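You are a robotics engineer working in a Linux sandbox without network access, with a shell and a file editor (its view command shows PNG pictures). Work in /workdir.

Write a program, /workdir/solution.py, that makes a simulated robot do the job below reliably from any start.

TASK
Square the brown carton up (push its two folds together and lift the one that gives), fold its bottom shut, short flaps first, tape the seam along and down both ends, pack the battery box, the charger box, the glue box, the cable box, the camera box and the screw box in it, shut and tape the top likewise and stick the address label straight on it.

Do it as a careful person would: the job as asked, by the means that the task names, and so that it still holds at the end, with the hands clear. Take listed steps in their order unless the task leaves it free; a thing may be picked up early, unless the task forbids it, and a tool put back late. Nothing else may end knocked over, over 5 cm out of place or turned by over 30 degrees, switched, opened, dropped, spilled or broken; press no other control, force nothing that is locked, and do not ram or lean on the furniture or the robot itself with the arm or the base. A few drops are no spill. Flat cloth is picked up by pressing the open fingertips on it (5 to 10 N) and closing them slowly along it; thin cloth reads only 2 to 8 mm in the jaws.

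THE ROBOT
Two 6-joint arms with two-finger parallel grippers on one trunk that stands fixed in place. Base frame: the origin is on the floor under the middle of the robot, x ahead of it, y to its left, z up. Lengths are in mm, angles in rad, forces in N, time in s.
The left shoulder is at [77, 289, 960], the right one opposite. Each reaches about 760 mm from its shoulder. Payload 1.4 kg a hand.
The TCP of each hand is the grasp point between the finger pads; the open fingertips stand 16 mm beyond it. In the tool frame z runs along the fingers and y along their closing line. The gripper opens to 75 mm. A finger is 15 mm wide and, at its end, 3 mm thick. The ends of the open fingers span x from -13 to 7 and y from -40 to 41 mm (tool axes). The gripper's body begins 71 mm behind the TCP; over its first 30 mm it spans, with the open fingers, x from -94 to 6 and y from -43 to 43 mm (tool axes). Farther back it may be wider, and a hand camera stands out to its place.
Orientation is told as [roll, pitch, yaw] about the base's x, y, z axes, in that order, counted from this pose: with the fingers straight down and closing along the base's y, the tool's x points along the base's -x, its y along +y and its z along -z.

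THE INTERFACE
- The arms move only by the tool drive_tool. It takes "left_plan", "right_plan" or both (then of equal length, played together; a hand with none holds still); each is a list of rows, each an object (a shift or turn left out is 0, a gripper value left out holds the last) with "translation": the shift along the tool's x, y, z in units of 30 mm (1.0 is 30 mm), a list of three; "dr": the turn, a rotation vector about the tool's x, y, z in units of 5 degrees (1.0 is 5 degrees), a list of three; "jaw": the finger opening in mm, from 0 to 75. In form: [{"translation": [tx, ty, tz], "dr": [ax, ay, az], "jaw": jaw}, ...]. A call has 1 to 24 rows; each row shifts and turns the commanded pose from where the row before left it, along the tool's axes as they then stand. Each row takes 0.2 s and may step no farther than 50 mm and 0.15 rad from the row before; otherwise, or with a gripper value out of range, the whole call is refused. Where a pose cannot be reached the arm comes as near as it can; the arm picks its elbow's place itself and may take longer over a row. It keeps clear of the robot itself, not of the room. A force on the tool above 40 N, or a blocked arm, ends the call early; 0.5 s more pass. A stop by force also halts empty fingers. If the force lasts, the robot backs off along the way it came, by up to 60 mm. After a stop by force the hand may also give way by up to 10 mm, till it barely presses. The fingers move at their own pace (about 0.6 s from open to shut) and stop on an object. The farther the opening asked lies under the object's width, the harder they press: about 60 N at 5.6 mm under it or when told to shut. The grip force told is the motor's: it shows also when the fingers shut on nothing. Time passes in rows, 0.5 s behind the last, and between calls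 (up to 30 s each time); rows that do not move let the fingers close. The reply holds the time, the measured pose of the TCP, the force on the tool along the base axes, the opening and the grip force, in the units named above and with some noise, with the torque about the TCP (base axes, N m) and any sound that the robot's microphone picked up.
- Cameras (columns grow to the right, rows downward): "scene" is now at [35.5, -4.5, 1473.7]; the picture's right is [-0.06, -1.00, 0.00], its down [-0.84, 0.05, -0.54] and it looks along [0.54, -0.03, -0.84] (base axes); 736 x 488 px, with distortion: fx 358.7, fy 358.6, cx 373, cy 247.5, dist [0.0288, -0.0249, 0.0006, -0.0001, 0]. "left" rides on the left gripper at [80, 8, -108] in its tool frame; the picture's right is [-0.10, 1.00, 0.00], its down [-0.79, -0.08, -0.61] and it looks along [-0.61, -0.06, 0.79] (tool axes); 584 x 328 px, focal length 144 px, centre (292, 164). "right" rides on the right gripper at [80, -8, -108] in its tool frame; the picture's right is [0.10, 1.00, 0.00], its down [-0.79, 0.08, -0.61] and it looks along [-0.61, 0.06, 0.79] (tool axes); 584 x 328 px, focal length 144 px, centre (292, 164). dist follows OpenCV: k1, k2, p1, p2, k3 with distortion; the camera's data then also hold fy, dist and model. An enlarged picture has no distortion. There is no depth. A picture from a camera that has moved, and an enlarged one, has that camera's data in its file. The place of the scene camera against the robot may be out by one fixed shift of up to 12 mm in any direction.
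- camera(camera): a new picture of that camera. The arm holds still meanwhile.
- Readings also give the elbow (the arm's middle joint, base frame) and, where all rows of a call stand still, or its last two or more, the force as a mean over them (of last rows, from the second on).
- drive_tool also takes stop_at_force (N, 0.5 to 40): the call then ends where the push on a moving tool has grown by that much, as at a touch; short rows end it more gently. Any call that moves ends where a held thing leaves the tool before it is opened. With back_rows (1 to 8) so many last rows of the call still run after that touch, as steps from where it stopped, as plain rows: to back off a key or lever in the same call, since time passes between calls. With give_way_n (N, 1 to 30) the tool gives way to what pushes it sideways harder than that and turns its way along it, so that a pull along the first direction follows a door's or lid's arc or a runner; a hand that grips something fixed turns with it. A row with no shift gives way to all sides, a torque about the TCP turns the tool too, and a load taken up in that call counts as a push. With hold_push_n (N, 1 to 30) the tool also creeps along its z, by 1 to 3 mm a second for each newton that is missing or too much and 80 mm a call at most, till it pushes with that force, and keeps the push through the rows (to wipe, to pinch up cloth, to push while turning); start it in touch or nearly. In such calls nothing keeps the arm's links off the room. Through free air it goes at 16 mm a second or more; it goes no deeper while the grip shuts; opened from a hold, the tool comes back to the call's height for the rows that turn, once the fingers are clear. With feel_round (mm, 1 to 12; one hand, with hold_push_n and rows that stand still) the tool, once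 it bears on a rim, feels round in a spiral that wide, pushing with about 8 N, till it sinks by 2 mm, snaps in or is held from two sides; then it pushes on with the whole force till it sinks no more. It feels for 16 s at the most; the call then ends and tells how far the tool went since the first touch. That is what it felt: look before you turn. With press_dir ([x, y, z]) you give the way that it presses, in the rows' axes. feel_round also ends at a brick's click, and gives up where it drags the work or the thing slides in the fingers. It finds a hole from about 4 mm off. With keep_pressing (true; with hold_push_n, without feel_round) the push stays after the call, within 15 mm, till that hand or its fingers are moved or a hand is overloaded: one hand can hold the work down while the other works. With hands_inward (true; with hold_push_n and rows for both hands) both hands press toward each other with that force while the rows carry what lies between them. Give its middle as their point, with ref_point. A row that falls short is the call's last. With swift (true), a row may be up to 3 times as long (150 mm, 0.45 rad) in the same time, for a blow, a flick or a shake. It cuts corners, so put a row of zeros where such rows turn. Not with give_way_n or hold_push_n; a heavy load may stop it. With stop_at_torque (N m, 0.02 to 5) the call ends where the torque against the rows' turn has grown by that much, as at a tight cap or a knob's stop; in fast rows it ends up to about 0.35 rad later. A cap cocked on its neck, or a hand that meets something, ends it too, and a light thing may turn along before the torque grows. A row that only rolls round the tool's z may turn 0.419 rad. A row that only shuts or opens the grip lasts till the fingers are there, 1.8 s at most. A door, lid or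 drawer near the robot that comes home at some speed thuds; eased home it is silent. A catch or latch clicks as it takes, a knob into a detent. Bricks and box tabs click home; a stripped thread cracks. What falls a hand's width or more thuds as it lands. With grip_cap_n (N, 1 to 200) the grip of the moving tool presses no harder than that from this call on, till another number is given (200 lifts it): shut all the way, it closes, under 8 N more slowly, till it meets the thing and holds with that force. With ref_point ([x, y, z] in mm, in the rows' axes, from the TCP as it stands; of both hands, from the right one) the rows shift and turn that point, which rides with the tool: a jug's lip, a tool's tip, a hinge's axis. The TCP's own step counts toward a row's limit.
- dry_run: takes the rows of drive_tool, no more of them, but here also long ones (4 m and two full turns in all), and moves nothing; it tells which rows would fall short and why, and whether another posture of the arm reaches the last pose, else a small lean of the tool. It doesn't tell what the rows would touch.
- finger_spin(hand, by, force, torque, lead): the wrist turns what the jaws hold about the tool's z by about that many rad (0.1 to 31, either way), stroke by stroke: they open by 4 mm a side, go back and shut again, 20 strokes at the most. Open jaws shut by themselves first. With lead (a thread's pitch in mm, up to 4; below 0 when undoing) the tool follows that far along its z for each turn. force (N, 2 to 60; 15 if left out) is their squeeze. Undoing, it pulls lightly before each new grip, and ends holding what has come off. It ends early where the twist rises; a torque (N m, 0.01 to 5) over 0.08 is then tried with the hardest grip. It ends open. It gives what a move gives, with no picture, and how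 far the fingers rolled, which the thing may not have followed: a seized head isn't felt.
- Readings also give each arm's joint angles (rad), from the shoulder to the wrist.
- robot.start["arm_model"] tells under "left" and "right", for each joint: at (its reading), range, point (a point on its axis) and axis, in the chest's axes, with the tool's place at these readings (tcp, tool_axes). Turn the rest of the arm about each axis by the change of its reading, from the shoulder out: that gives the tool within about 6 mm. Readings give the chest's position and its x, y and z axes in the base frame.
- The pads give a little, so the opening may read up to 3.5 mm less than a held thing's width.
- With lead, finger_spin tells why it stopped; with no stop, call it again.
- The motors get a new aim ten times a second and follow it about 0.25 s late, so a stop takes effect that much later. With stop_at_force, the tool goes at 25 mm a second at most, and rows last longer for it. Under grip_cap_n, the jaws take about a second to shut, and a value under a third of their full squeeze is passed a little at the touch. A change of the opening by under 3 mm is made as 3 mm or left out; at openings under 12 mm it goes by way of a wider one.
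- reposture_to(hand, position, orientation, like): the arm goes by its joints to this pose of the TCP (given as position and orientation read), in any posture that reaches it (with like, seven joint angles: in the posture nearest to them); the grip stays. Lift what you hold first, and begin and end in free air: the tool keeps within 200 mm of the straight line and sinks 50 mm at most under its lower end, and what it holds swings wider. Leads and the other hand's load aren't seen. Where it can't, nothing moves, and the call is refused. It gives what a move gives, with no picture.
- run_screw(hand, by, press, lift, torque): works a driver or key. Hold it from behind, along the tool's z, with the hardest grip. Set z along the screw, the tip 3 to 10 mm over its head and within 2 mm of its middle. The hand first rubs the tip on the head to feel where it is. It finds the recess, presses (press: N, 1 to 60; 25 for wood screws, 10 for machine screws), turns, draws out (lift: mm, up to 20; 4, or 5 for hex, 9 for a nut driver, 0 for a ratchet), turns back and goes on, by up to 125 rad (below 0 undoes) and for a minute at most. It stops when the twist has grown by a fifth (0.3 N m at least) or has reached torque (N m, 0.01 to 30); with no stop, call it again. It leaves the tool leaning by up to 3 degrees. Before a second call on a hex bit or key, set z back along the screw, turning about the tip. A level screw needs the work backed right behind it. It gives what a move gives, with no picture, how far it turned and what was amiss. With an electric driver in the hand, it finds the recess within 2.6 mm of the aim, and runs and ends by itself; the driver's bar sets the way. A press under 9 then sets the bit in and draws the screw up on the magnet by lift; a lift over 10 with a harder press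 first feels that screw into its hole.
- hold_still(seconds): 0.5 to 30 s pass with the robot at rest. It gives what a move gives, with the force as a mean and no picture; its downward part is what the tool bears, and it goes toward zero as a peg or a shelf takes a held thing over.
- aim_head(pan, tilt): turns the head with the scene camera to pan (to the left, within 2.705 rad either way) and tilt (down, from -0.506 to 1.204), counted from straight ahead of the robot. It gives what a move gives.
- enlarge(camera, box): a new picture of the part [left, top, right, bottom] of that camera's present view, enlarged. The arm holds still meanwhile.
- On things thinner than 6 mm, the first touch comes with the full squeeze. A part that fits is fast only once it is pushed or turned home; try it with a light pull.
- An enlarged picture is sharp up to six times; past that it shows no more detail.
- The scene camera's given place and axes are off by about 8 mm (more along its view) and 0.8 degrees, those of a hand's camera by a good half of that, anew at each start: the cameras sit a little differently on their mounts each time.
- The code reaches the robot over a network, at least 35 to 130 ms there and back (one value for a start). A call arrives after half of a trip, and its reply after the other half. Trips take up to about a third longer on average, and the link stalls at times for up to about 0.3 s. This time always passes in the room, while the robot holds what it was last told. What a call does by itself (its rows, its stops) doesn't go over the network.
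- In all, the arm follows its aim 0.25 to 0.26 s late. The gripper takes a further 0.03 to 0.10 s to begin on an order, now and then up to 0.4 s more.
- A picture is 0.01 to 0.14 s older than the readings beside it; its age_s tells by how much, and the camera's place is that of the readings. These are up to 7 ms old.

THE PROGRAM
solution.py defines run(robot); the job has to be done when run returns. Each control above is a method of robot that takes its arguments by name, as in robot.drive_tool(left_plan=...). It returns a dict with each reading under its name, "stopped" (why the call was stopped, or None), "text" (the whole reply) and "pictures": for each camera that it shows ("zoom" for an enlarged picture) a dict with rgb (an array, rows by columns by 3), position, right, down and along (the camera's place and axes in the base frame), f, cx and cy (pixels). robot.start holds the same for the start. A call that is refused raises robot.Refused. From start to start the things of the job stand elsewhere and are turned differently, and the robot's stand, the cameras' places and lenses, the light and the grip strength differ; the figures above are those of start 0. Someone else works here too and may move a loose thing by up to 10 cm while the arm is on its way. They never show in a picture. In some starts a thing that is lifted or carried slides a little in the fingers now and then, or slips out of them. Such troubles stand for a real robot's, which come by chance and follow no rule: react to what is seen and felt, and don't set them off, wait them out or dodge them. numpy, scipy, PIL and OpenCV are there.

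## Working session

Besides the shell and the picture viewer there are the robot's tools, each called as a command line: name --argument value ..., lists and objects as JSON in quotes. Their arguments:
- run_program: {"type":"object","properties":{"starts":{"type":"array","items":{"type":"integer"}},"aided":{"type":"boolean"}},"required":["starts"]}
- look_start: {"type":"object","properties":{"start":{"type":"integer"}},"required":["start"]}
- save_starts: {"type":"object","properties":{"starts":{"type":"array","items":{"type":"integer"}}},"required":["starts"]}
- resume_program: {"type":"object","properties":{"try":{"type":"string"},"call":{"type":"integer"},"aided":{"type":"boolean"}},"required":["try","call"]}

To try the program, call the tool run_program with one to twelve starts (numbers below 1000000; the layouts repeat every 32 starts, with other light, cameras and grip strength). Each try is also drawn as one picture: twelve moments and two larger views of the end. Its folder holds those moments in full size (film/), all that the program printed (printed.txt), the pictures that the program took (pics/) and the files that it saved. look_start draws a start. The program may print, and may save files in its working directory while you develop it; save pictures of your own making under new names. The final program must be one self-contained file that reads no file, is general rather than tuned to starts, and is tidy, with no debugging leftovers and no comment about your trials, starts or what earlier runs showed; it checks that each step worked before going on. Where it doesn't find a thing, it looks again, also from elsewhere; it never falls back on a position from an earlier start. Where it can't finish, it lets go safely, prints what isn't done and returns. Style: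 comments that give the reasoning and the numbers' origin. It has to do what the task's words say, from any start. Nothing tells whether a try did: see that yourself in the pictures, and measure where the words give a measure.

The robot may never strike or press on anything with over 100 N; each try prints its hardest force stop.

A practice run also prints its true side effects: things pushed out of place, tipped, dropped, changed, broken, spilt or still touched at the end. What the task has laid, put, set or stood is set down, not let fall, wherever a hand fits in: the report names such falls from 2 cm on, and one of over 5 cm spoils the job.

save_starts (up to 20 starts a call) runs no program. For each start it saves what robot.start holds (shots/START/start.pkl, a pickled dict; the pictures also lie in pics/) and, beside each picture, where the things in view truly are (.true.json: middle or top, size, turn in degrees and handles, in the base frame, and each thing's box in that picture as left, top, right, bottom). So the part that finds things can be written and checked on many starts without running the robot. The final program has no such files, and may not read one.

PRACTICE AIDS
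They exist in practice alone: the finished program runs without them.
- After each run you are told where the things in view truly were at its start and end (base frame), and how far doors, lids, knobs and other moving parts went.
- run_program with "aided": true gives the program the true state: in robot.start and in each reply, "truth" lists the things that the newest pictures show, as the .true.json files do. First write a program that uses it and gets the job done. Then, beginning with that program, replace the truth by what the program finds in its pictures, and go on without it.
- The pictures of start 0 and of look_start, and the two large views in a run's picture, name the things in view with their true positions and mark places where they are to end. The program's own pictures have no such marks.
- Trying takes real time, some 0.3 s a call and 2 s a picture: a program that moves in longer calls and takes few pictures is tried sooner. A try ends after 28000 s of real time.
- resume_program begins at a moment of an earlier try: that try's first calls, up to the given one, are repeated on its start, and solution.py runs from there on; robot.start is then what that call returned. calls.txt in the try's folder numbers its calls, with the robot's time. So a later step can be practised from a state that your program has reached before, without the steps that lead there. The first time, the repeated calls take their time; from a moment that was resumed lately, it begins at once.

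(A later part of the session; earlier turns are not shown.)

run_program --starts '[27,28,30,31,0,15,10,14]' --aided true

```text
start 27: the program ran to its end; ended at 861 s after 499 calls; force stops 0; side effects: order gun is still touched; picture: runs/099_start27/film.png
truly, at the start (base frame, mm): brown carton middle [404.0, -111.0, 742.0], turned -77.0 degrees; battery box middle [307.0, 142.0, 749.0], turned 89.0 degrees; brown carton inside top [360.0, -121.0, 828.0], turned -77.0 degrees; charger box middle [429.0, 88.0, 757.0], turned -25.0 degrees; glue box middle [388.0, 211.0, 753.0], turned 76.0 degrees; cable box middle [511.0, 286.0, 752.0], turned 159.0 degrees; camera box middle [324.0, 370.0, 751.0], turned 158.0 degrees; screw box middle [587.0, -37.0, 750.0], turned 19.0 degrees; address label middle [565.0, 150.0, 815.0], turned -90.0 degrees; brown carton left bottom flap middle [308.0, -97.0, 749.0], turned to 0.0 degrees (shut 90.0, open 0.0); brown carton front bottom flap middle [312.0, -132.0, 742.0], turned to 0.0 degrees (shut 90.0, open 0.0); brown carton left wall middle [396.0, -77.0, 749.0], turned to 2.0 degrees (shut 90.0, open 0.0); brown carton back bottom flap middle [351.0, -298.0, 752.0], turned to 0.0 degrees (shut 90.0, open 0.0); brown carton left top flap middle [483.0, -57.0, 749.0], turned to 0.0 degrees (shut 90.0, open 0.0); brown carton front top flap middle [495.0, -90.0, 742.0], turned to 0.0 degrees (shut 90.0, open 0.0); brown carton back wall middle [442.0, -277.0, 752.0], turned to 178.0 degrees (shut 90.0, open 0.0)
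truly, at the end (base frame, mm): brown carton middle [342.0, 261.0, 918.0], turned -87.0 degrees; battery box middle [250.0, 314.0, 762.0], turned 90.0 degrees; brown carton inside top [427.0, 288.0, 955.0], turned -87.0 degrees; charger box middle [244.0, 445.0, 757.0], turned -1.0 degrees; glue box middle [461.0, 329.0, 753.0], turned -178.0 degrees; cable box middle [514.0, 368.0, 752.0], turned 167.0 degrees; camera box middle [243.0, 369.0, 751.0], turned 163.0 degrees; screw box middle [368.0, 428.0, 750.0], turned -44.0 degrees; address label middle [569.0, 150.0, 815.0], turned -90.0 degrees; red tape gun middle [121.0, -518.0, 1001.0], turned 120.0 degrees; brown carton left bottom flap middle [422.0, 416.0, 928.0], turned to -1.6 degrees (shut 90.0, open 0.0); brown carton front bottom flap middle [383.0, 295.0, 968.0], turned to 77.5 degrees (shut 90.0, open 0.0); brown carton left wall middle [424.0, 367.0, 853.0], turned to 89.3 degrees (shut 90.0, open 0.0); brown carton back bottom flap middle [472.0, 297.0, 969.0], turned to 77.3 degrees (shut 90.0, open 0.0); brown carton left top flap middle [425.0, 318.0, 777.0], turned to 1.4 degrees (shut 90.0, open 0.0); brown carton front top flap middle [345.0, 211.0, 838.0], turned to 1.4 degrees (shut 90.0, open 0.0)
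truly, parts that move: brown carton left bottom flap turns from 90 (shut) to 0 (open) degrees: 0 at the start, -2.8 to 5.4 on the way, -1.6 at the end; brown carton front bottom flap turns from 90 (shut) to 0 (open) degrees: 0 at the start, -0.1 to 129.4 on the way, 77.5 at the end; brown carton left wall turns from 90 (shut) to 0 (open) degrees: 2 at the start, 2 to 94.1 on the way, 89.3 at the end; brown carton back bottom flap turns from 90 (shut) to 0 (open) degrees: 0 at the start, 0 to 128.7 on the way, 77.3 at the end; brown carton left top flap turns from 90 (shut) to 0 (open) degrees: 0 at the start, 0 to 1.4 on the way, 1.4 at the end; brown carton front top flap turns from 90 (shut) to 0 (open) degrees: 0 at the start, -0.9 to 1.4 on the way, 1.4 at the end; brown carton back wall turns from 90 (shut) to 0 (open) degrees: 178 at the start, 45 to 178 on the way, 90.7 at the end; brown carton back top flap turns from 90 (shut) to 0 (open) degrees: 0 at the start, 0 to 0.1 on the way, 0.1 at the end
square the carton up: the right fold did not give
square the carton up: the right fold did not give
tape the bottom: a move was cut short (row 1 (row 1: the arm would meet the robot's body; short by 4.0 mm and 0.0 rad))
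tape the bottom: the carton is not in sight as it should be
backing off: a move was cut short (row 6 (row 6: the arm would meet the robot's body; short by 6.0 mm and 0.0 rad))
tape the bottom: the carton is not in sight as it should be
tape the bottom: the carton is not in sight as it should be
tape the bottom: the carton is not in sight as it should be
tape the bottom: the carton is not in sight as it should be
put the tape gun back: the right hand cannot reach [ 380. -625.  826.]
put the tape gun back: the right hand cannot reach [ 380. -625.  826.]
put the tape gun back: the right hand cannot reach [ 380. -625.  826.]
put the tape gun back: the right hand cannot reach [ 380. -625.  826.]
put the tape gun back: the right hand cannot reach [ 380. -625.  826.]
put the tape gun back: the right hand cannot reach [ 380. -625.  826.]
Not done: tape the bottom; stand it upright; pack the battery box; pack the charger box; pack the glue box; pack the cable box; pack the camera box; pack the screw box; fold the top flaps; tape the top; stick the label on; put the tape gun back

start 28: the program ran to its end; ended at 1678 s after 923 calls; force stops 0; side effects: none; picture: runs/099_start28/film.png
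truly, at the start (base frame, mm): battery box middle [359.0, 137.0, 749.0], turned -175.0 degrees; brown carton inside top [395.0, -105.0, 828.0], turned -90.0 degrees; charger box middle [634.0, 0.0, 757.0], turned -127.0 degrees; glue box middle [317.0, 244.0, 753.0], turned -180.0 degrees; cable box middle [511.0, 201.0, 752.0], turned 155.0 degrees; camera box middle [464.0, 308.0, 751.0], turned 115.0 degrees; screw box middle [334.0, 314.0, 750.0], turned -146.0 degrees; address label middle [615.0, 150.0, 815.0], turned -90.0 degrees; brown carton left bottom flap middle [350.0, -70.0, 749.0], turned to 0.0 degrees (shut 90.0, open 0.0); brown carton front bottom flap middle [346.0, -105.0, 742.0], turned to 0.0 degrees (shut 90.0, open 0.0); brown carton left wall middle [440.0, -70.0, 749.0], turned to 2.0 degrees (shut 90.0, open 0.0); brown carton back bottom flap middle [346.0, -275.0, 752.0], turned to 0.0 degrees (shut 90.0, open 0.0); brown carton back wall middle [440.0, -275.0, 752.0], turned to 178.0 degrees (shut 90.0, open 0.0); brown carton left top flap middle [530.0, -70.0, 749.0], turned to 0.0 degrees (shut 90.0, open 0.0); label feeder middle [641.0, 150.0, 777.0], turned -90.0 degrees; brown carton back top flap middle [534.0, -275.0, 752.0], turned to 0.0 degrees (shut 90.0, open 0.0)
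truly, at the end (base frame, mm): brown carton middle [495.0, -35.0, 792.0], turned -41.0 degrees; address label middle [415.0, -137.0, 845.0], turned -131.0 degrees; red tape gun middle [450.0, -570.0, 769.0], turned 5.0 degrees
truly, parts that move: brown carton left bottom flap turns from 90 (shut) to 0 (open) degrees: 0 at the start, -0.1 to 160.5 on the way, 89.7 at the end; brown carton front bottom flap turns from 90 (shut) to 0 (open) degrees: 0 at the start, -0.1 to 90.6 on the way, 90 at the end; brown carton left wall turns from 90 (shut) to 0 (open) degrees: 2 at the start, 2 to 93.7 on the way, 89.9 at the end; brown carton back bottom flap turns from 90 (shut) to 0 (open) degrees: 0 at the start, 0 to 90.6 on the way, 90 at the end; brown carton back wall turns from 90 (shut) to 0 (open) degrees: 178 at the start, 45 to 178 on the way, 90.1 at the end; brown carton left top flap turns from 90 (shut) to 0 (open) degrees: 0 at the start, 0 to 152.1 on the way, 92.6 at the end; brown carton back top flap turns from 90 (shut) to 0 (open) degrees: 0 at the start, -1.8 to 90.5 on the way, 90.3 at the end; brown carton front top flap turns from 90 (shut) to 0 (open) degrees: 0 at the start, 0 to 90.5 on the way, 90.4 at the end
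make room: the fingers did not close on the charger
fold the top flaps: a flap does not give
tape the top: the tape does not run along the seam and down both ends
The parcel is packed, taped and labelled.

start 30: the program ran to its end; ended at 672 s after 385 calls; force stops 0; side effects: order gun is still touched; picture: runs/099_start30/film.png
truly, at the start (base frame, mm): battery box middle [304.0, 70.0, 749.0], turned 155.0 degrees; brown carton inside top [345.0, -105.0, 828.0], turned -90.0 degrees; charger box middle [273.0, 309.0, 757.0], turned 111.0 degrees; glue box middle [516.0, 278.0, 753.0], turned 138.0 degrees; cable box middle [560.0, -31.0, 752.0], turned 93.0 degrees; camera box middle [395.0, 165.0, 751.0], turned 3.0 degrees; screw box middle [375.0, 315.0, 750.0], turned -161.0 degrees; address label middle [565.0, 150.0, 815.0], turned -90.0 degrees; brown carton left bottom flap middle [300.0, -70.0, 749.0], turned to 0.0 degrees (shut 90.0, open 0.0); brown carton front bottom flap middle [296.0, -105.0, 742.0], turned to 0.0 degrees (shut 90.0, open 0.0); brown carton left wall middle [390.0, -70.0, 749.0], turned to 2.0 degrees (shut 90.0, open 0.0); brown carton back bottom flap middle [296.0, -275.0, 752.0], turned to 0.0 degrees (shut 90.0, open 0.0); brown carton back wall middle [390.0, -275.0, 752.0], turned to 178.0 degrees (shut 90.0, open 0.0); brown carton left top flap middle [480.0, -70.0, 749.0], turned to 0.0 degrees (shut 90.0, open 0.0); brown carton front top flap middle [484.0, -105.0, 742.0], turned to 0.0 degrees (shut 90.0, open 0.0); brown carton back top flap middle [484.0, -275.0, 752.0], turned to 0.0 degrees (shut 90.0, open 0.0)
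truly, at the end (base frame, mm): brown carton middle [341.0, 201.0, 905.0], turned -50.0 degrees; battery box middle [335.0, 417.0, 749.0], turned 90.0 degrees; brown carton inside top [396.0, 267.0, 952.0], turned -50.0 degrees; charger box middle [268.0, 316.0, 757.0], turned 114.0 degrees; glue box middle [518.0, 280.0, 753.0], turned 135.0 degrees; camera box middle [249.0, 447.0, 751.0], turned 0.0 degrees; address label middle [566.0, 151.0, 815.0], turned -90.0 degrees; red tape gun middle [113.0, -523.0, 1003.0], turned 122.0 degrees; brown carton left bottom flap middle [311.0, 365.0, 958.0], turned to -1.4 degrees (shut 90.0, open 0.0); brown carton left wall middle [332.0, 347.0, 873.0], turned to 89.3 degrees (shut 90.0, open 0.0); brown carton left top flap middle [354.0, 328.0, 788.0], turned to 1.4 degrees (shut 90.0, open 0.0); brown carton back bottom flap middle [429.0, 306.0, 985.0], turned to 53.9 degrees (shut 90.0, open 0.0); brown carton front bottom flap middle [362.0, 240.0, 955.0], turned to 91.3 degrees (shut 90.0, open 0.0); brown carton back wall middle [473.0, 314.0, 914.0], turned to 90.7 degrees (shut 90.0, open 0.0)
truly, parts that move: brown carton left bottom flap turns from 90 (shut) to 0 (open) degrees: 0 at the start, -4.2 to 8.5 on the way, -1.4 at the end; brown carton front bottom flap turns from 90 (shut) to 0 (open) degrees: 0 at the start, -0.1 to 151.1 on the way, 91.3 at the end; brown carton left wall turns from 90 (shut) to 0 (open) degrees: 2 at the start, 2 to 94.2 on the way, 89.3 at the end; brown carton back bottom flap turns from 90 (shut) to 0 (open) degrees: 0 at the start, 0 to 91.5 on the way, 53.9 at the end; brown carton back wall turns from 90 (shut) to 0 (open) degrees: 178 at the start, 45 to 178 on the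 way, 90.7 at the end; brown carton left top flap turns from 90 (shut) to 0 (open) degrees: 0 at the start, 0 to 1.4 on the way, 1.4 at the end; brown carton front top flap turns from 90 (shut) to 0 (open) degrees: 0 at the start, -2 to 3.5 on the way, 1.1 at the end; brown carton back top flap turns from 90 (shut) to 0 (open) degrees: 0 at the start, -0.4 to 13 on the way, 1.4 at the end
make room: the fingers did not close on the cable
tape the bottom: a move was cut short (row 1 (row 1: the arm would meet the robot's body; short by 5.0 mm and 0.052 rad))
tape the bottom: the carton is not in sight as it should be
tape the bottom: the carton is not in sight as it should be
tape the bottom: the carton is not in sight as it should be
tape the bottom: the carton is not in sight as it should be
tape the bottom: the carton is not in sight as it should be
put the tape gun back: the right hand cannot reach [ 342. -595.  823.]
put the tape gun back: the right hand cannot reach [ 342. -595.  823.]
put the tape gun back: the right hand cannot reach [ 342. -595.  823.]
put the tape gun back: the right hand cannot reach [ 342. -595.  823.]
put the tape gun back: the right hand cannot reach [ 342. -595.  823.]
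put the tape gun back: the right hand cannot reach [ 342. -595.  823.]
Not done: tape the bottom; stand it upright; pack the battery box; pack the charger box; pack the glue box; pack the cable box; pack the camera box; pack the screw box; fold the top flaps; tape the top; stick the label on; put the tape gun back

start 31: the program ran to its end; ended at 883 s after 508 calls; force stops 0; side effects: order battery on the floor; order cable on the floor; order screws on the floor; order carton back is still touched; order carton left is still touched; order carton front bottom is still touched; picture: runs/099_start31/film.png
truly, at the start (base frame, mm): battery box middle [328.0, 129.0, 749.0], turned -31.0 degrees; brown carton inside top [372.0, -164.0, 828.0], turned -84.0 degrees; charger box middle [671.0, 226.0, 757.0], turned -136.0 degrees; glue box middle [369.0, 299.0, 753.0], turned -85.0 degrees; cable box middle [423.0, 5.0, 752.0], turned 3.0 degrees; camera box middle [554.0, 219.0, 751.0], turned 177.0 degrees; screw box middle [463.0, 127.0, 750.0], turned -125.0 degrees; address label middle [615.0, 100.0, 815.0], turned -90.0 degrees; brown carton left bottom flap middle [323.0, -133.0, 749.0], turned to 0.0 degrees (shut 90.0, open 0.0); brown carton front bottom flap middle [323.0, -169.0, 742.0], turned to 0.0 degrees (shut 90.0, open 0.0); brown carton left wall middle [413.0, -124.0, 749.0], turned to 2.0 degrees (shut 90.0, open 0.0); brown carton left top flap middle [502.0, -116.0, 749.0], turned to 0.0 degrees (shut 90.0, open 0.0); brown carton back bottom flap middle [340.0, -338.0, 752.0], turned to 0.0 degrees (shut 90.0, open 0.0); brown carton back wall middle [433.0, -328.0, 752.0], turned to 178.0 degrees (shut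 90.0, open 0.0); brown carton back top flap middle [526.0, -319.0, 752.0], turned to 0.0 degrees (shut 90.0, open 0.0); label feeder middle [641.0, 100.0, 777.0], turned -90.0 degrees
truly, at the end (base frame, mm): brown carton middle [141.0, 416.0, 948.0], turned 61.0 degrees; charger box middle [288.0, 261.0, 757.0], turned 2.0 degrees; glue box middle [369.0, 299.0, 753.0], turned -85.0 degrees; camera box middle [424.0, 307.0, 751.0], turned 90.0 degrees; screw box middle [361.0, 93.0, 29.0], turned 126.0 degrees; address label middle [616.0, 101.0, 815.0], turned -91.0 degrees; brown carton front bottom flap middle [133.0, 484.0, 1002.0], turned to -42.9 degrees (shut 90.0, open 0.0); red tape gun middle [122.0, -516.0, 1009.0], turned 120.0 degrees; brown carton left bottom flap middle [67.0, 456.0, 1001.0], turned to -20.8 degrees (shut 90.0, open 0.0); brown carton right bottom flap middle [168.0, 611.0, 841.0], turned to -7.2 degrees (shut 90.0, open 0.0); brown carton left wall middle [116.0, 392.0, 966.0], turned to 8.0 degrees (shut 90.0, open 0.0); brown carton right wall middle [200.0, 540.0, 796.0], turned to 8.0 degrees (shut 90.0, open 0.0); brown carton front top flap middle [179.0, 343.0, 903.0], turned to -0.3 degrees (shut 90.0, open 0.0); brown carton left top flap middle [153.0, 322.0, 923.0], turned to 0.8 degrees (shut 90.0, open 0.0); brown carton right top flap middle [237.0, 471.0, 753.0], turned to -1.9 degrees (shut 90.0, open 0.0)
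truly, parts that move: brown carton left bottom flap turns from 90 (shut) to 0 (open) degrees: 0 at the start, -36.6 to 0.1 on the way, -20.8 at the end; brown carton front bottom flap turns from 90 (shut) to 0 (open) degrees: 0 at the start, -54 to 74 on the way, -42.9 at the end; brown carton left wall turns from 90 (shut) to 0 (open) degrees: 2 at the start, 2 to 96.2 on the way, 8 at the end; brown carton left top flap turns from 90 (shut) to 0 (open) degrees: 0 at the start, -1.1 to 0.9 on the way, 0.8 at the end; brown carton back bottom flap turns from 90 (shut) to 0 (open) degrees: 0 at the start, 0 to 73.9 on the way, 9.2 at the end; brown carton back wall turns from 90 (shut) to 0 (open) degrees: 178 at the start, 45 to 178 on the way, 171 at the end; brown carton back top flap turns from 90 (shut) to 0 (open) degrees: 0 at the start, 0 to 3.5 on the way, 3.5 at the end; brown carton front top flap turns from 90 (shut) to 0 (open) degrees: 0 at the start, -5.9 to 1.8 on the way, -0.3 at the end
turn its bottom up: a move was cut short (stopped in row 2 (left hand): the arm was blocked (hand on something outside); the commanded pose is now the measured one)
turn its bottom up: a move was cut short (stopped in row 6 (left hand): the arm was blocked (hand on something outside); the commanded pose is now the measured one)
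turn its bottom up: a move was cut short (stopped in row 6 (left hand): the arm was blocked (hand on something outside); the commanded pose is now the measured one)
tape the bottom: a move was cut short (stopped in row 6 (left hand): the arm was blocked (hand on something outside); the commanded pose is now the measured one)
tape the bottom: a move was cut short (stopped in row 1 (left hand): the arm was blocked (hand on something outside); the commanded pose is now the measured one)
tape the bottom: a move was cut short (stopped in row 1 (left hand): the arm was blocked (hand on something outside); the commanded pose is now the measured one)
tape the bottom: a move was cut short (row 3 (row 3: the arm would meet the robot's body; short by 10.0 mm and 0.035 rad))
tape the bottom: the carton is not in sight as it should be
tape the bottom: the carton is not in sight as it should be
put the tape gun back: the right hand has no clear way to [ 438. -605.  816.]
put the tape gun back: the right hand has no clear way to [ 438. -605.  816.]
put the tape gun back: the right hand has no clear way to [ 438. -605.  816.]
put the tape gun back: a move was cut short (row 4 (row 4: the arm would meet the robot's body; short by 9.0 mm and 0.0 rad))
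put the tape gun back: a move was cut short (row 1 (row 1: the arm would meet the robot's body; short by 10.0 mm and 0.0 rad))
put the tape gun back: a move was cut short (row 1 (row 1: the arm would meet the robot's body; short by 3.0 mm and 0.0 rad))
Not done: tape the bottom; stand it upright; pack the battery box; pack the charger box; pack the glue box; pack the cable box; pack the camera box; pack the screw box; fold the top flaps; tape the top; stick the label on; put the tape gun back

start 0: the program ran to its end; ended at 761 s after 458 calls; force stops 0; side effects: order gun is still touched; picture: runs/099_start0/film.png
truly, at the start (base frame, mm): battery box middle [346.0, 21.0, 749.0], turned -77.0 degrees; brown carton inside top [457.0, -125.0, 828.0], turned -102.0 degrees; charger box middle [384.0, 131.0, 757.0], turned -24.0 degrees; glue box middle [626.0, 223.0, 753.0], turned -175.0 degrees; cable box middle [577.0, 56.0, 752.0], turned -111.0 degrees; camera box middle [453.0, 259.0, 751.0], turned 21.0 degrees; screw box middle [490.0, 66.0, 750.0], turned -156.0 degrees; address label middle [674.0, 63.0, 815.0], turned -78.0 degrees; brown carton left bottom flap middle [420.0, -82.0, 749.0], turned to 0.0 degrees (shut 90.0, open 0.0); brown carton front bottom flap middle [409.0, -115.0, 742.0], turned to 0.0 degrees (shut 90.0, open 0.0); brown carton back bottom flap middle [375.0, -282.0, 752.0], turned to 0.0 degrees (shut 90.0, open 0.0); brown carton left wall middle [508.0, -100.0, 749.0], turned to 2.0 degrees (shut 90.0, open 0.0); brown carton back wall middle [467.0, -300.0, 752.0], turned to 178.0 degrees (shut 90.0, open 0.0); brown carton left top flap middle [596.0, -118.0, 749.0], turned to 0.0 degrees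 (shut 90.0, open 0.0); label feeder middle [700.0, 68.0, 777.0], turned -78.0 degrees
truly, at the end (base frame, mm): brown carton middle [385.0, 109.0, 742.0], turned -68.0 degrees; battery box middle [491.0, 381.0, 749.0], turned -93.0 degrees; brown carton inside top [344.0, 93.0, 828.0], turned -68.0 degrees; charger box middle [326.0, 384.0, 757.0], turned -90.0 degrees; glue box middle [372.0, 284.0, 753.0], turned -160.0 degrees; cable box middle [333.0, 311.0, 752.0], turned 17.0 degrees; camera box middle [458.0, 312.0, 751.0], turned 12.0 degrees; screw box middle [402.0, 398.0, 750.0], turned -180.0 degrees; address label middle [674.0, 63.0, 815.0], turned -78.0 degrees; red tape gun middle [108.0, -523.0, 998.0], turned 122.0 degrees; brown carton left bottom flap middle [257.0, 189.0, 829.0], turned to -1.5 degrees (shut 90.0, open 0.0); brown carton left wall middle [341.0, 221.0, 829.0], turned to 88.9 degrees (shut 90.0, open 0.0); brown carton left top flap middle [425.0, 254.0, 829.0], turned to 1.3 degrees (shut 90.0, open 0.0)
truly, parts that move: brown carton left bottom flap turns from 90 (shut) to 0 (open) degrees: 0 at the start, -7.5 to 9.7 on the way, -1.5 at the end; brown carton front bottom flap turns from 90 (shut) to 0 (open) degrees: 0 at the start, -0.1 to 130.4 on the way, 76.8 at the end; brown carton back bottom flap turns from 90 (shut) to 0 (open) degrees: 0 at the start, 0 to 127.1 on the way, 77 at the end; brown carton left wall turns from 90 (shut) to 0 (open) degrees: 2 at the start, 2 to 98.7 on the way, 88.9 at the end; brown carton back wall turns from 90 (shut) to 0 (open) degrees: 178 at the start, 45 to 178 on the way, 91.1 at the end; brown carton left top flap turns from 90 (shut) to 0 (open) degrees: 0 at the start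, 0 to 1.3 on the way, 1.3 at the end; brown carton front top flap turns from 90 (shut) to 0 (open) degrees: 0 at the start, -1.1 to 1.2 on the way, 1.2 at the end; brown carton back top flap turns from 90 (shut) to 0 (open) degrees: 0 at the start, -0.5 to 1.5 on the way, 1.3 at the end
fold the bottom flaps: a move was cut short (stopped in row 2 (right hand): the arm was blocked; the commanded pose is now the measured one)
tape the bottom: a move was cut short (row 1 (row 1: the arm would meet the robot's body; short by 7.0 mm and 0.052 rad))
tape the bottom: the carton is not in sight as it should be
tape the bottom: the carton is not in sight as it should be
backing off: a move was cut short (row 7 (row 7: the arm would meet the robot's body; short by 7.0 mm and 0.0 rad))
tape the bottom: the carton is not in sight as it should be
tape the bottom: the carton is not in sight as it should be
backing off: a move was cut short (row 3 (row 3: the arm would meet the robot's body; short by 5.0 mm and 0.0 rad))
tape the bottom: the carton is not in sight as it should be
put the tape gun back: the right hand cannot reach [ 483. -548.  820.]
put the tape gun back: the right hand cannot reach [ 483. -548.  820.]
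put the tape gun back: the right hand cannot reach [ 483. -548.  820.]
put the tape gun back: the right hand cannot reach [ 483. -548.  820.]
put the tape gun back: the right hand cannot reach [ 483. -548.  820.]
put the tape gun back: the right hand cannot reach [ 483. -548.  820.]
Not done: tape the bottom; stand it upright; pack the battery box; pack the charger box; pack the glue box; pack the cable box; pack the camera box; pack the screw box; fold the top flaps; tape the top; stick the label on; put the tape gun back

start 15: the program ran to its end; ended at 325 s after 205 calls; force stops 0; side effects: none; picture: runs/099_start15/film.png
truly, at the start (base frame, mm): brown carton middle [495.0, -231.0, 742.0], turned -76.0 degrees; battery box middle [428.0, 159.0, 749.0], turned 4.0 degrees; brown carton inside top [452.0, -242.0, 828.0], turned -76.0 degrees; charger box middle [525.0, 56.0, 757.0], turned 91.0 degrees; glue box middle [490.0, 362.0, 753.0], turned -143.0 degrees; cable box middle [618.0, 113.0, 752.0], turned -106.0 degrees; camera box middle [493.0, 264.0, 751.0], turned -168.0 degrees; screw box middle [611.0, -43.0, 750.0], turned -157.0 degrees; address label middle [596.0, 263.0, 815.0], turned -95.0 degrees; brown carton left bottom flap middle [399.0, -219.0, 749.0], turned to 0.0 degrees (shut 90.0, open 0.0); brown carton front bottom flap middle [404.0, -254.0, 742.0], turned to 0.0 degrees (shut 90.0, open 0.0); brown carton left wall middle [486.0, -197.0, 749.0], turned to 2.0 degrees (shut 90.0, open 0.0); brown carton left top flap middle [573.0, -175.0, 749.0], turned to 0.0 degrees (shut 90.0, open 0.0); brown carton front top flap middle [586.0, -208.0, 742.0], turned to 0.0 degrees (shut 90.0, open 0.0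); brown carton back bottom flap middle [446.0, -419.0, 752.0], turned to 0.0 degrees (shut 90.0, open 0.0); brown carton back wall middle [537.0, -396.0, 752.0], turned to 178.0 degrees (shut 90.0, open 0.0)
truly, at the end (base frame, mm): battery box middle [402.0, 252.0, 749.0], turned 0.0 degrees; brown carton inside top [452.0, -242.0, 828.0], turned -76.0 degrees; charger box middle [370.0, 433.0, 757.0], turned 90.0 degrees; glue box middle [490.0, 362.0, 753.0], turned -143.0 degrees; cable box middle [688.0, 112.0, 752.0], turned -85.0 degrees; camera box middle [370.0, 341.0, 751.0], turned 90.0 degrees; screw box middle [447.0, 430.0, 750.0], turned -94.0 degrees; address label middle [597.0, 263.0, 815.0], turned -95.0 degrees; brown carton back bottom flap middle [446.0, -419.0, 752.0], turned to 0.0 degrees (shut 90.0, open 0.0); brown carton right bottom flap middle [458.0, -452.0, 745.0], turned to -0.0 degrees (shut 90.0, open 0.0)
truly, parts that move: brown carton left bottom flap turns from 90 (shut) to 0 (open) degrees: 0 at the start, 0 to 0 on the way, 0 at the end; brown carton front bottom flap turns from 90 (shut) to 0 (open) degrees: 0 at the start, 0 to 0 on the way, 0 at the end; brown carton left wall turns from 90 (shut) to 0 (open) degrees: 2 at the start, 2 to 2 on the way, 2 at the end; brown carton left top flap turns from 90 (shut) to 0 (open) degrees: 0 at the start, 0 to 0 on the way, 0 at the end; brown carton front top flap turns from 90 (shut) to 0 (open) degrees: 0 at the start, 0 to 0 on the way, 0 at the end; brown carton back bottom flap turns from 90 (shut) to 0 (open) degrees: 0 at the start, 0 to 0 on the way, 0 at the end; brown carton back wall turns from 90 (shut) to 0 (open) degrees: 178 at the start, 178 to 178 on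 the way, 178 at the end; brown carton back top flap turns from 90 (shut) to 0 (open) degrees: 0 at the start, 0 to 0 on the way, 0 at the end
make room: the fingers did not close on the cable
make room: the fingers did not close on the cable
make room: the cable lies out of reach
make room: the cable lies out of reach
make room: the cable lies out of reach
make room: the cable lies out of reach
Not done: make room; square the carton up; turn its bottom up; fold the bottom flaps; tape the bottom; stand it upright; pack the battery box; pack the charger box; pack the glue box; pack the cable box; pack the camera box; pack the screw box; fold the top flaps; tape the top; stick the label on

start 10: the program ran to its end; ended at 617 s after 401 calls; force stops 0; side effects: none; picture: runs/099_start10/film.png
truly, at the start (base frame, mm): brown carton middle [440.0, -255.0, 742.0], turned -90.0 degrees; battery box middle [378.0, -70.0, 749.0], turned -148.0 degrees; brown carton inside top [395.0, -255.0, 828.0], turned -90.0 degrees; charger box middle [348.0, 162.0, 757.0], turned -155.0 degrees; glue box middle [271.0, 159.0, 753.0], turned 82.0 degrees; cable box middle [513.0, -99.0, 752.0], turned -9.0 degrees; camera box middle [311.0, 29.0, 751.0], turned 40.0 degrees; screw box middle [433.0, 139.0, 750.0], turned -81.0 degrees; address label middle [615.0, 0.0, 815.0], turned -90.0 degrees; brown carton left bottom flap middle [350.0, -220.0, 749.0], turned to 0.0 degrees (shut 90.0, open 0.0); brown carton front bottom flap middle [346.0, -255.0, 742.0], turned to 0.0 degrees (shut 90.0, open 0.0); brown carton left wall middle [440.0, -220.0, 749.0], turned to 2.0 degrees (shut 90.0, open 0.0); brown carton back bottom flap middle [346.0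, -425.0, 752.0], turned to 0.0 degrees (shut 90.0, open 0.0); brown carton back wall middle [440.0, -425.0, 752.0], turned to 178.0 degrees (shut 90.0, open 0.0); brown carton left top flap middle [530.0, -220.0, 749.0], turned to 0.0 degrees (shut 90.0, open 0.0); brown carton front top flap middle [534.0, -255.0, 742.0], turned to 0.0 degrees (shut 90.0, open 0.0)
truly, at the end (base frame, mm): brown carton middle [385.0, -158.0, 876.0], turned -44.0 degrees; battery box middle [349.0, 265.0, 749.0], turned 90.0 degrees; charger box middle [348.0, 162.0, 757.0], turned -155.0 degrees; glue box middle [271.0, 159.0, 753.0], turned 82.0 degrees; cable box middle [423.0, 265.0, 752.0], turned -91.0 degrees; camera box middle [274.0, 284.0, 751.0], turned -91.0 degrees; screw box middle [443.0, 178.0, 750.0], turned 0.0 degrees; address label middle [615.0, 0.0, 815.0], turned -90.0 degrees
truly, parts that move: brown carton left bottom flap turns from 90 (shut) to 0 (open) degrees: 0 at the start, -2.4 to 5.5 on the way, 1.3 at the end; brown carton front bottom flap turns from 90 (shut) to 0 (open) degrees: 0 at the start, -0.1 to 94.3 on the way, 55.1 at the end; brown carton left wall turns from 90 (shut) to 0 (open) degrees: 2 at the start, 2 to 124.4 on the way, 90.9 at the end; brown carton back bottom flap turns from 90 (shut) to 0 (open) degrees: 0 at the start, -1 to 103.7 on the way, 61 at the end; brown carton back wall turns from 90 (shut) to 0 (open) degrees: 178 at the start, 45 to 178 on the way, 89.1 at the end; brown carton left top flap turns from 90 (shut) to 0 (open) degrees: 0 at the start, 0 to 1.3 on the way, 1.2 at the end; brown carton front top flap turns from 90 (shut) to 0 (open) degrees: 0 at the start, -0.8 to 0.3 on the way, -0.8 at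 the end; brown carton back top flap turns from 90 (shut) to 0 (open) degrees: 0 at the start, -0.1 to 0.1 on the way, 0.1 at the end
tape the bottom: a move was cut short (stopped in row 3 (right hand): the held thing left the tool; the commanded pose is now the measured one)
the gun has slipped out
tape the bottom: the gun is not in sight
tape the bottom: the gun is not in sight
tape the bottom: the gun is not in sight
tape the bottom: the gun is not in sight
tape the bottom: the gun is not in sight
put the tape gun back: the gun is not in sight
put the tape gun back: the gun is not in sight
put the tape gun back: the gun is not in sight
put the tape gun back: the gun is not in sight
put the tape gun back: the gun is not in sight
put the tape gun back: the gun is not in sight
Not done: tape the bottom; stand it upright; pack the battery box; pack the charger box; pack the glue box; pack the cable box; pack the camera box; pack the screw box; fold the top flaps; tape the top; stick the label on; put the tape gun back

start 14: the program ran to its end; ended at 1674 s after 951 calls; force stops 1, the hardest at 40 N; side effects: none; picture: runs/099_start14/film.png
truly, at the start (base frame, mm): battery box middle [285.0, -15.0, 749.0], turned 2.0 degrees; brown carton inside top [345.0, -205.0, 828.0], turned -90.0 degrees; charger box middle [240.0, 65.0, 757.0], turned -93.0 degrees; glue box middle [343.0, 63.0, 753.0], turned 13.0 degrees; cable box middle [415.0, -15.0, 752.0], turned -2.0 degrees; camera box middle [421.0, 141.0, 751.0], turned 111.0 degrees; screw box middle [286.0, 201.0, 750.0], turned 6.0 degrees; address label middle [565.0, 50.0, 815.0], turned -90.0 degrees; brown carton left bottom flap middle [300.0, -170.0, 749.0], turned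 to 0.0 degrees (shut 90.0, open 0.0); brown carton front bottom flap middle [296.0, -205.0, 742.0], turned to 0.0 degrees (shut 90.0, open 0.0); brown carton left wall middle [390.0, -170.0, 749.0], turned to 2.0 degrees (shut 90.0, open 0.0); brown carton back bottom flap middle [296.0, -375.0, 752.0], turned to 0.0 degrees (shut 90.0, open 0.0); brown carton left top flap middle [480.0, -170.0, 749.0], turned to 0.0 degrees (shut 90.0, open 0.0); brown carton front top flap middle [484.0, -205.0, 742.0], turned to 0.0 degrees (shut 90.0, open 0.0); brown carton back wall middle [390.0, -375.0, 752.0], turned to 178.0 degrees (shut 90.0, open 0.0); label feeder middle [591.0, 50.0, 777.0], turned -90.0 degrees
truly, at the end (base frame, mm): brown carton middle [486.0, -112.0, 792.0], turned -44.0 degrees; address label middle [401.0, -214.0, 845.0], turned -134.0 degrees; red tape gun middle [400.0, -668.0, 769.0], turned 3.0 degrees; brown carton back wall middle [363.0, -234.0, 792.0], turned to 88.7 degrees (shut 90.0, open 0.0); brown carton back top flap middle [393.0, -203.0, 843.0], turned to 90.1 degrees (shut 90.0, open 0.0)
truly, parts that move: brown carton left bottom flap turns from 90 (shut) to 0 (open) degrees: 0 at the start, -1.7 to 161.3 on the way, 89.7 at the end; brown carton front bottom flap turns from 90 (shut) to 0 (open) degrees: 0 at the start, -1.6 to 90.4 on the way, 90 at the end; brown carton left wall turns from 90 (shut) to 0 (open) degrees: 2 at the start, 2 to 119.7 on the way, 91.3 at the end; brown carton back bottom flap turns from 90 (shut) to 0 (open) degrees: 0 at the start, -1.6 to 90.4 on the way, 90 at the end; brown carton left top flap turns from 90 (shut) to 0 (open) degrees: 0 at the start, 0 to 153.1 on the way, 90.5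 at the end; brown carton front top flap turns from 90 (shut) to 0 (open) degrees: 0 at the start, 0 to 90.4 on the way, 90.3 at the end; brown carton back wall turns from 90 (shut) to 0 (open) degrees: 178 at the start, 45 to 178 on the way, 88.7 at the end; brown carton back top flap turns from 90 (shut) to 0 (open) degrees: 0 at the start, 0 to 90.3 on the way, 90.1 at the end
turn its bottom up: a move was cut short (stopped in row 2 (left hand): the arm was blocked; the commanded pose is now the measured one)
tape the bottom: a move was cut short (stopped in row 1 (right hand): the force on the tool passed its limit at 40 N (the readings are from after the stop); the commanded pose is now the measured one)
stand it upright: a move was cut short (stopped in row 4 (left hand): the arm was blocked; the commanded pose is now the measured one)
stand it upright: a move was cut short (stopped in row 3 (left hand): the arm was blocked; the commanded pose is now the measured one)
stand it upright: a move was cut short (stopped in row 1 (left hand): the arm was blocked; the commanded pose is now the measured one)
tape the top: the gun could not be picked up
The parcel is packed, taped and labelled.
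```

```bash
cd /workdir; for s in 27 30 0 10; do echo == $s; awk '/===== fold the bottom/{f=1} f{print}' runs/099_start$s/log.txt | grep -v ' m[0-9]' | head -5 | cut -c1-150;  grep -B3 '===== fold the bottom' runs/099_start$s/log.txt | grep FIT | tail -1 | cut -c1-150; done; grep -B1 '^ ' tmp/k2.txt | grep -v '^--' | cut -c1-130 | head -50
```

```text
== 27
[281  521] ===== fold the bottom flaps
[282  521] FIT carton 0.84 [282] [375.7 -39.9   5.8  81.9   0.4   1.2  -0.1  -4.1   0.5   0.6   0.4  -0.5   1. ] | true inside [381.0, -43.0, 921.0] -
[282  521] FIT carton 0.75 [282] [375.7 -39.8   5.8  81.9   0.4  52.3  -0.1  53.    0.6   0.8   0.4  -0.5   1. ] | true inside [381.0, -43.0, 921.0] -
[282  521] FIT carton 0.75 [282] [375.7 -39.8   5.8  81.9   0.4  52.2  -0.1  25.    0.6   0.2   0.4  -0.5   1. ] | true inside [381.0, -43.0, 921.0] -
[282  521] FIT carton 0.76 [282] [375.7 -39.8   5.8  81.9   0.4  52.2  -0.1   0.    0.6   0.2   0.4  -0.5   1. ] | true inside [381.0, -43.0, 921.0] -
[281  521] FIT carton 0.84 [281] [375.7 -39.8   5.8  81.9   0.4   1.2  -0.   -4.2   0.5   0.8   0.4  -0.5   1. ] | true inside [381.0, -43.0, 921.0] -
== 30
[212  386] ===== fold the bottom flaps
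[213  386] FIT carton 0.93 [213] [362.4 -63.3   0.7  88.8   0.1   1.   -0.   -2.6   0.3  -1.6  -0.1  -0.3   1. ] | true inside [362.0, -60.0, 921.0] -
[213  386] FIT carton 0.82 [213] [362.3 -63.3   0.7  88.7   0.1  52.4   0.   53.    0.3  -1.8   0.1  -0.3   1. ] | true inside [362.0, -60.0, 921.0] -
[213  386] FIT carton 0.82 [213] [362.4 -63.3   0.7  88.7   0.1  52.3  -0.   25.    0.3  -2.9   0.1  -0.3   1. ] | true inside [362.0, -60.0, 921.0] -
[213  386] FIT carton 0.81 [213] [362.4 -63.3   0.7  88.7   0.1  52.3  -0.    0.    0.3  -1.8  -0.1  -0.3   1. ] | true inside [362.0, -60.0, 921.0] -
[212  386] FIT carton 0.93 [212] [362.4 -63.3   0.7  88.7   0.1   1.   -0.1  -3.    0.4  -1.6   0.1  -0.4   1. ] | true inside [362.0, -60.0, 921.0] -
== 0
[223  385] ===== fold the bottom flaps
[224  385] FIT carton 0.95 [224] [395.4 -38.8  -2.5  92.6  -0.5   1.5  -0.2  -0.7   0.9  -3.7  -0.4  -0.2   1. ] | true inside [396.0, -33.0, 921.0] -
[224  385] FIT carton 0.79 [224] [395.  -38.9  -2.5  92.6  -0.6  52.7  -0.1  53.    1.   -3.5   1.3   0.1   1. ] | true inside [396.0, -33.0, 921.0] -
[224  385] FIT carton 0.79 [224] [395.  -38.9  -2.5  92.6  -0.5  52.7  -0.2  25.    1.1  -5.5   0.3   0.1   1. ] | true inside [396.0, -33.0, 921.0] -
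[224  385] FIT carton 0.76 [224] [395.1 -38.9  -2.5  92.6  -0.6  53.   -0.2  -0.5   1.   -4.4   1.3   0.    1. ] | true inside [396.0, -33.0, 921.0] -
[223  385] FIT carton 0.95 [223] [395.3 -38.9  -2.5  92.7  -0.5   1.5  -0.2   3.6   1.   -3.5   0.7  -0.1   1. ] | true inside [396.0, -33.0, 921.0] -
== 10
[205  375] ===== fold the bottom flaps
[206  375] FIT carton 0.88 [206] [390.3 -47.9   1.8  87.3  -1.4  -1.5  -1.   -9.   -0.   -4.4   1.1   0.5   1. ] | true inside [385.0, -48.0, 921.0] -
[206  375] FIT carton 0.79 [206] [390.2 -47.9   1.8  87.5  -1.1  52.8  -1.3  53.   -0.   -4.4   1.3   0.6   1. ] | true inside [385.0, -48.0, 921.0] -
[206  375] FIT carton 0.80 [206] [390.3 -47.9   1.8  87.5  -1.1  53.   -1.3  25.   -0.   -5.2   1.2   0.5   1. ] | true inside [385.0, -48.0, 921.0] -
[206  375] FIT carton 0.79 [206] [390.3 -47.9   1.8  87.5  -1.1  52.8  -1.3   0.   -0.1  -2.9   1.3   0.5   1. ] | true inside [385.0, -48.0, 921.0] -
[205  375] FIT carton 0.90 [205] [390.2 -48.    1.8  87.3  -1.4  -1.6  -0.9  -6.9   0.2  -4.4   1.2   0.5   1. ] | true inside [385.0, -48.0, 921.0] -
73(9): {'put': 7, 'slide_flat': 1, 'carry': 7}
  left reach -6 tape>lay_tape>lay_tape (tape the bottom)
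75(11): {'put': 6, 'slide_flat': 1, 'carry': 6}
  left reach -5 tape>lay_tape>lay_tape (tape the bottom)
85(21): {'put': 7, 'slide_flat': 1, 'carry': 7}
  left reach -5 tape>lay_tape>lay_tape (tape the bottom)
97(1): {'put': 8, 'slide_flat': 1, 'carry': 7}
  right reach -4 square_up>square_once (square the carton up)
102(6): {'put': 7, 'slide_flat': 1, 'carry': 6}
  left reach -5 tape>lay_tape>lay_tape (tape the bottom)
112(16): {'put': 7, 'slide_flat': 1, 'carry': 6}
  left reach -6 tape>lay_tape>lay_tape (tape the bottom)
124(28): {'put': 6, 'slide_flat': 1, 'carry': 6}
  left reach -6 tape>lay_tape>lay_tape (tape the bottom)
132(4): {'put': 9, 'slide_flat': 1, 'carry': 7}
  right reach -5 square_up>square_once (square the carton up)
```

```bash
cd /workdir && cat src/see.py | sed -n '95,212p'; cat tmp/rf.py | head -40 | cut -c1-200
```

```text
        self.light[cover > 0] = self.tint[cover > 0] = np.nan

    def match(self, material):
        """1 where the picture has that material's colour, 0 on the table; NaN on the black gripper."""
        if material not in self.matches:
            if material == "red":
                # Red and blue together are short of green: that tells the gun's hub from its orange roll.
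                like = np.clip((self.tint.sum(2) - 0.07) / 0.2, 0, 1) * (self.tint[..., 0] > 0.2)
                like[self.light < 0.27] = np.nan
            elif material in TINTS:
                tint = np.float32(TINTS[material])
                like = np.clip(1 - np.linalg.norm(self.tint - tint, axis=2) / np.linalg.norm(tint), 0, 0.8) / 0.8
                like[self.light < 0.27] = np.nan
            elif material == "black":
                like = np.clip((0.85 - self.light) / 0.5, 0, 1)
            else:
                # White is about 1.6 times as bright as what lies round it, in a shadow too.
                like = np.log(np.clip(self.light, 0.5, 2)) / math.log(1.6)
            self.matches[material] = like.astype(np.float32)
        return self.matches[material]

    def likeliest(self, material):
        """Its match, but only where no material of a truly different colour fits better."""
        if material == "white":
            return np.clip((self.light - 1.1) / 0.45, 0, 1) * (np.linalg.norm(self.tint, axis=2) < 0.2)
        off = {other: np.linalg.norm(self.tint - np.float32(tint), axis=2) for other, tint in TINTS.items()}
        return np.nan_to_num(self.match(material)) * (off[material] < np.min(list(off.values()), axis=0) + 0.04)

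    def outline(self, shape, world):
        """Points on the silhouette of a shape made of convex parts: their weights on the shape's corners,
        their pixels, the outward normals and the part that each belongs to."""
        corners = self.pixels(np.vstack([points for _, points in shape]), world)
        cover, rows, first = np.zeros(self.rgb.shape[:2], np.uint8), [], 0
        materials = [material for material, _ in shape]
        for part, (material, points) in enumerate(shape):
            own = corners[first:first + len(points)]
            if np.all(np.abs(own) < 5000):
                hull = first + cv2.convexHull(own.astype(np.float32), returnPoints=False)[:, 0]
                cv2.fillConvexPoly(cover, np.round((corners[hull] - 0.5) * 16).astype(np.int32), 1 + materials.index(material), shift=4)
                for a, b in zip(hull, np.roll(hull, -1)):
                    step = corners[b] - corners[a]
                    count = min(int(np.linalg.norm(step) / 3), 24)
                    rows += [(a, b, (k + 0.5) / count, *unit(vec(step[1], -step[0])), part) for k in range(count)]
            first += len(points)
        rows = np.array(rows).reshape(-1, 6)
        mix = np.eye(first)[rows[:, 0].astype(int)] * (1 - rows[:, 2:3]) + np.eye(first)[rows[:, 1].astype(int)] * rows[:, 2:3]
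        at, normal = self.pixels(mix @ np.vstack([points for _, points in shape]), world), rows[:, 3:5]
        part = rows[:, 5].astype(int)
        outside = lookup(cover.astype(np.float32), (at + 2.5 * normal)[None])[0] if len(rows) else np.zeros(0)
        free = np.abs(outside - [1 + materials.index(materials[k]) for k in part]) > 0.9
        return mix[free], at[free], normal[free], part[free]

    def contrast(self, shape, part, at, normal):
        """How much more like its part's material the picture is just inside each point than just outside."""
        found = np.full(at.shape[:-1], np.nan, np.float32)
        for material in {material for material, _ in shape}:
            own = np.array([shape[k][0] == material for k in part], bool)
            if own.any():
                image, here, across = self.match(material), at[:, own], normal[own]
                found[:, own] = sum(lookup(image, here - d * across) - lookup(image, here + d * across) for d in (0.7, 1.8)) / 2
        return found

    def edges(self, shape, world, play):
        """Where the silhouette truly is: shifted as a whole by up to play mm, then point by point across.
        Gives the corner weights, normals and pixels of the points found, and how many could be expected."""
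        mix, at, normal, part = self.outline(shape, world)
        if len(at) < 8:
            return mix[:0], normal[:0], at[:0], len(at)
        p, axes = self.camera(world)
        reach_px = min(play * self.focal[0] / max((shape[0][1].mean(0) - p) @ axes[:, 2], 60), 90)
        if reach_px > 4:
            steps = np.linspace(-reach_px, reach_px, 2 * int(reach_px / 2) + 1)
            shifts, few = np.array(list(itertools.product(steps, steps))), slice(None, None, 1 + len(at) // 120)
            score = np.nan_to_num(self.contrast(shape, part[few], at[few] + shifts[:, None], normal[few])).mean(1)
            at = at + shifts[np.argmax(score * (1 - 0.15 * np.linalg.norm(shifts, axis=1) / reach_px))]
        across = np.arange(-1, 1.01, 1 / 12) * np.clip(reach_px / 2, 3, 12)
        strength = self.contrast(shape, part, at + across[:, None, None] * normal, normal)
        lit, strength = np.isfinite(strength[len(across) // 2]), np.nan_to_num(strength)
        best = strength.argmax(0)
        peak = np.maximum(strength - 0.6 * strength.max(0), 0) * (np.abs(across[:, None] - across[best]) < 2.5)
        good = (strength.max(0) > 0.3) & (best > 0) & (best < len(across) - 1)
        offset = (across @ peak)[good] / peak.sum(0)[good]
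        return mix[good], normal[good], at[good] + offset[:, None] * normal[good], max(np.sum(lit | good), len(at) / 3)


def fit(world, views, names, free, plays):
    """Adjust the free entries of world, each within about the given spreads, till the named shapes' silhouettes
    lie on the pictures' edges; once for each of the narrowing plays. Gives the share of the outline in view that
    was found."""
    spread = np.concatenate([np.pad(free[key], (0, len(world[key]) - len(free[key]))) for key in free])
    expected = np.concatenate([world[key] * (key not in ERRORS) for key in free])
    state = np.concatenate([world[key] for key in free])
    cuts, loose = np.cumsum([len(world[key]) for key in free])[:-1], np.flatnonzero(spread)

    def shapes(view, world):
        return [view.shape(name, world) for name in names if name != "fingers" or view.name in HANDS]

    def misses(state):
        trial = {**world, **dict(zip(free, np.split(state, cuts)))}
        corners = [np.vstack([points for _, points in sum(shapes(view, trial), [])]) for view in views]
        return np.concatenate([((view.pixels(mix @ own, trial) - at) * normal).sum(1)
                               for view, own, (mix, normal, at) in zip(views, corners, targets)])

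    for play in plays:
        found = [[view.edges(shape, world, play) for shape in shapes(view, world)] for view in views]
        targets = [(block_diag(*[f[0] for f in row]), *(np.vstack([f[k] for f in row]) for k in (1, 2))) for row in found]
        if sum(len(at) for _, _, at in targets) < 8:
            return 0.0
        for _ in range(3):
            miss = np.nan_to_num(misses(state), nan=99.0)
            slopes = np.nan_to_num([(misses(state + np.eye(len(state))[k] * 0.01) - miss) * 100 * spread[k] for k in loose]).T
            # Neighbouring points err together, so each counts as if it were 3 px unsure; outliers fade out.
            weight = 1 / (1 + (miss / max(0.7, 2 * np.median(np.abs(miss)))) ** 2) / 3 ** 2
            slopes = np.where(miss[:, None] == 99.0, 0, slopes)
            pull = slopes.T @ (weight * miss) + (state - expected)[loose] / spread[loose]
            state[loose] -= spread[loose] * np.linalg.solve(slopes.T @ (weight[:, None] * slopes) + np.eye(len(loose)), pull)
        world.update(zip(free, np.split(state.copy(), cuts)))
    return float(np.sum(np.abs(miss) < 2) / sum(f[3] for row in found for f in row))
"""rf.py RUN:CALL ... : redo the recorded fits at those calls with the present code, and draw them"""
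exec(open('/workdir/tmp/v2.py').read())
import glob
def rec(run):
    d=glob.glob(f'/workdir/runs/{run}*')[0];return d,pickle.load(open(d+'/rec.pkl','rb'))
def view_of(d,R,n):
    v=View.__new__(View);vars(v).update(R['views'][n]);f=sorted((x for x in glob.glob(f'{d}/pics/*.png') if '/000_' not in x),key=lambda x:int(x.split('/')[-1].split('_')[0]))[list(R['views']).index(n
    v.rgb=cv2.imread(f)[:,:,::-1].astype(np.float32);v.balance(R['grey'][v.name]);return v
def drawfit(v,names,w,s=1):
    im=cv2.resize(v.rgb[:,:,::-1].astype(np.uint8),None,fx=s,fy=s,interpolation=cv2.INTER_CUBIC)
    for n in names:
        if n=='fingers' and v.name=='scene': continue
        sh=v.shape(n,w)
        for p in v.outline(sh,w)[1]:
            if np.isfinite(p).all() and abs(p).max()<5000: cv2.circle(im,(int(p[0]*s),int(p[1]*s)),1,(255,0,255),-1)
        for p in v.edges(sh,w,4)[2]: cv2.circle(im,(int(p[0]*s),int(p[1]*s)),1,(0,255,0),-1)
    return im
def tile(ims,cols=2,W=760):
    ims=[cv2.resize(im,(W,int(im.shape[0]*W/im.shape[1])),interpolation=cv2.INTER_AREA) for im in ims];ims+=[ims[0]*0]*(-len(ims)%cols);rows=[]
    for i in range(0,len(ims),cols):
        H=max(im.shape[0] for im in ims[i:i+cols]);rows.append(np.hstack([np.pad(im,((0,H-im.shape[0]),(0,0),(0,0))) for im in ims[i:i+cols]]))
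    cv2.imwrite('/workdir/tmp/t.png',np.vstack(rows))
if __name__=='__main__':
    ims=[]
    for a in sys.argv[1:]:
        run,n=a.split(':');d,R=rec(run)
        _,w,vs,names,free,plays,share,after=[f for f in R['fits'] if f[0]==int(n)][0]
        V=[view_of(d,R,k) for k in vs];sh=fit(w,V,names,free,plays);print(a,names,'%.2f was %.2f'%(sh,share),[w[k] for k in free])
        ims+=[drawfit(v,names,w,2) for v in V]
    tile(ims,2 if len(ims)<5 else 3,760 if len(ims)<5 else 560)
```

```bash
cd /workdir && sed -i 's/tile(ims,2 if len(ims)<5 else 3,760 if len(ims)<5 else 560)/tile(ims,2 if len(ims)<5 else 3,560 if len(ims)<5 else 420)/' tmp/rf.py && python3 -W ignore tmp/rf.py 099_start27:282 099_start10:206 099_start30:213 099_start0:224 | cut -c1-160; sed -n '/^def carton_shape/,/^def gun_shape/p' src/things.py
```

```text
099_start27:282 ['carton'] 0.84 was 0.84 [array([375.7, -39.9,   5.8,  81.9,   0.4,   1.2,  -0.1,  -4.1,   0.5,   0.6,   0.4,  -0.5,   1. ])]
099_start10:206 ['carton'] 0.88 was 0.88 [array([390.3, -47.9,   1.8,  87.3,  -1.4,  -1.5,  -1. ,  -9. ,  -0. ,  -4.4,   1.1,   0.5,   1. ])]
099_start30:213 ['carton'] 0.93 was 0.93 [array([362.4, -63.3,   0.7,  88.8,   0.1,   1. ,  -0. ,  -2.6,   0.3,  -1.6,  -0.1,  -0.3,   1. ])]
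099_start0:224 ['carton'] 0.95 was 0.95 [array([395.4, -38.8,  -2.5,  92.6,  -0.5,   1.5,  -0.2,  -0.7,   0.9,  -3.7,  -0.4,  -0.2,   1. ])]
def carton_shape(state):
    """The state is x, y, yaw, the angle of the walls (0 flat, 90 square) and the flaps' angles (0 open,
    90 shut): left, back, right and front at the bottom, then at the top. The carton begins lying on its
    front wall, bottom toward -x; the last entry tells how often it has been tipped away from the robot."""
    tipped = round(state[TIPPED])
    lean = 2 * HALF_WIDE * vec(0, -cos(state[3]), sin(state[3]))
    hinges = [vec(0, HALF_LONG, -HALF_WIDE), vec(0, HALF_LONG, -HALF_WIDE) + lean,
              vec(0, -HALF_LONG, -HALF_WIDE) + lean, vec(0, -HALF_LONG, -HALF_WIDE)]
    parts = []
    for side in range(4):
        start, run = hinges[side], hinges[(side + 1) % 4] - hinges[side]
        along = unit(run)
        out, high = np.cross(along, X), HALF_HIGH - (4 if side % 2 == 0 else 0)
        parts.append(start - high * X + CORNERS @ [2 * high * X, run, CARD * out])
        for end, angle in ((-1, state[4 + side]), (1, state[8 + side])):
            edge, face = end * cos(angle) * X - sin(angle) * out, end * sin(angle) * X + cos(angle) * out
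            root = start + 3 * along + end * high * X + CARD / 2 * (out - face)
            parts.append(root + CORNERS @ [FLAP * edge, run - 6 * along, CARD * face])
    middle, K = on_table(state, MIDDLE[tipped])
    return [("card", p) for p in placed(parts, (middle, K @ turn(Y, 90 * tipped)))]


@functools.lru_cache(64)
def shape_of(name, *state):
    if name in BOXES:
        return box_shape(name, state)
    if name == "gun":
        return gun_shape(on_table(state, GUN_HEIGHT))
    return {"carton": carton_shape, "label": label_shape, "board": board_shape}[name](state)
```

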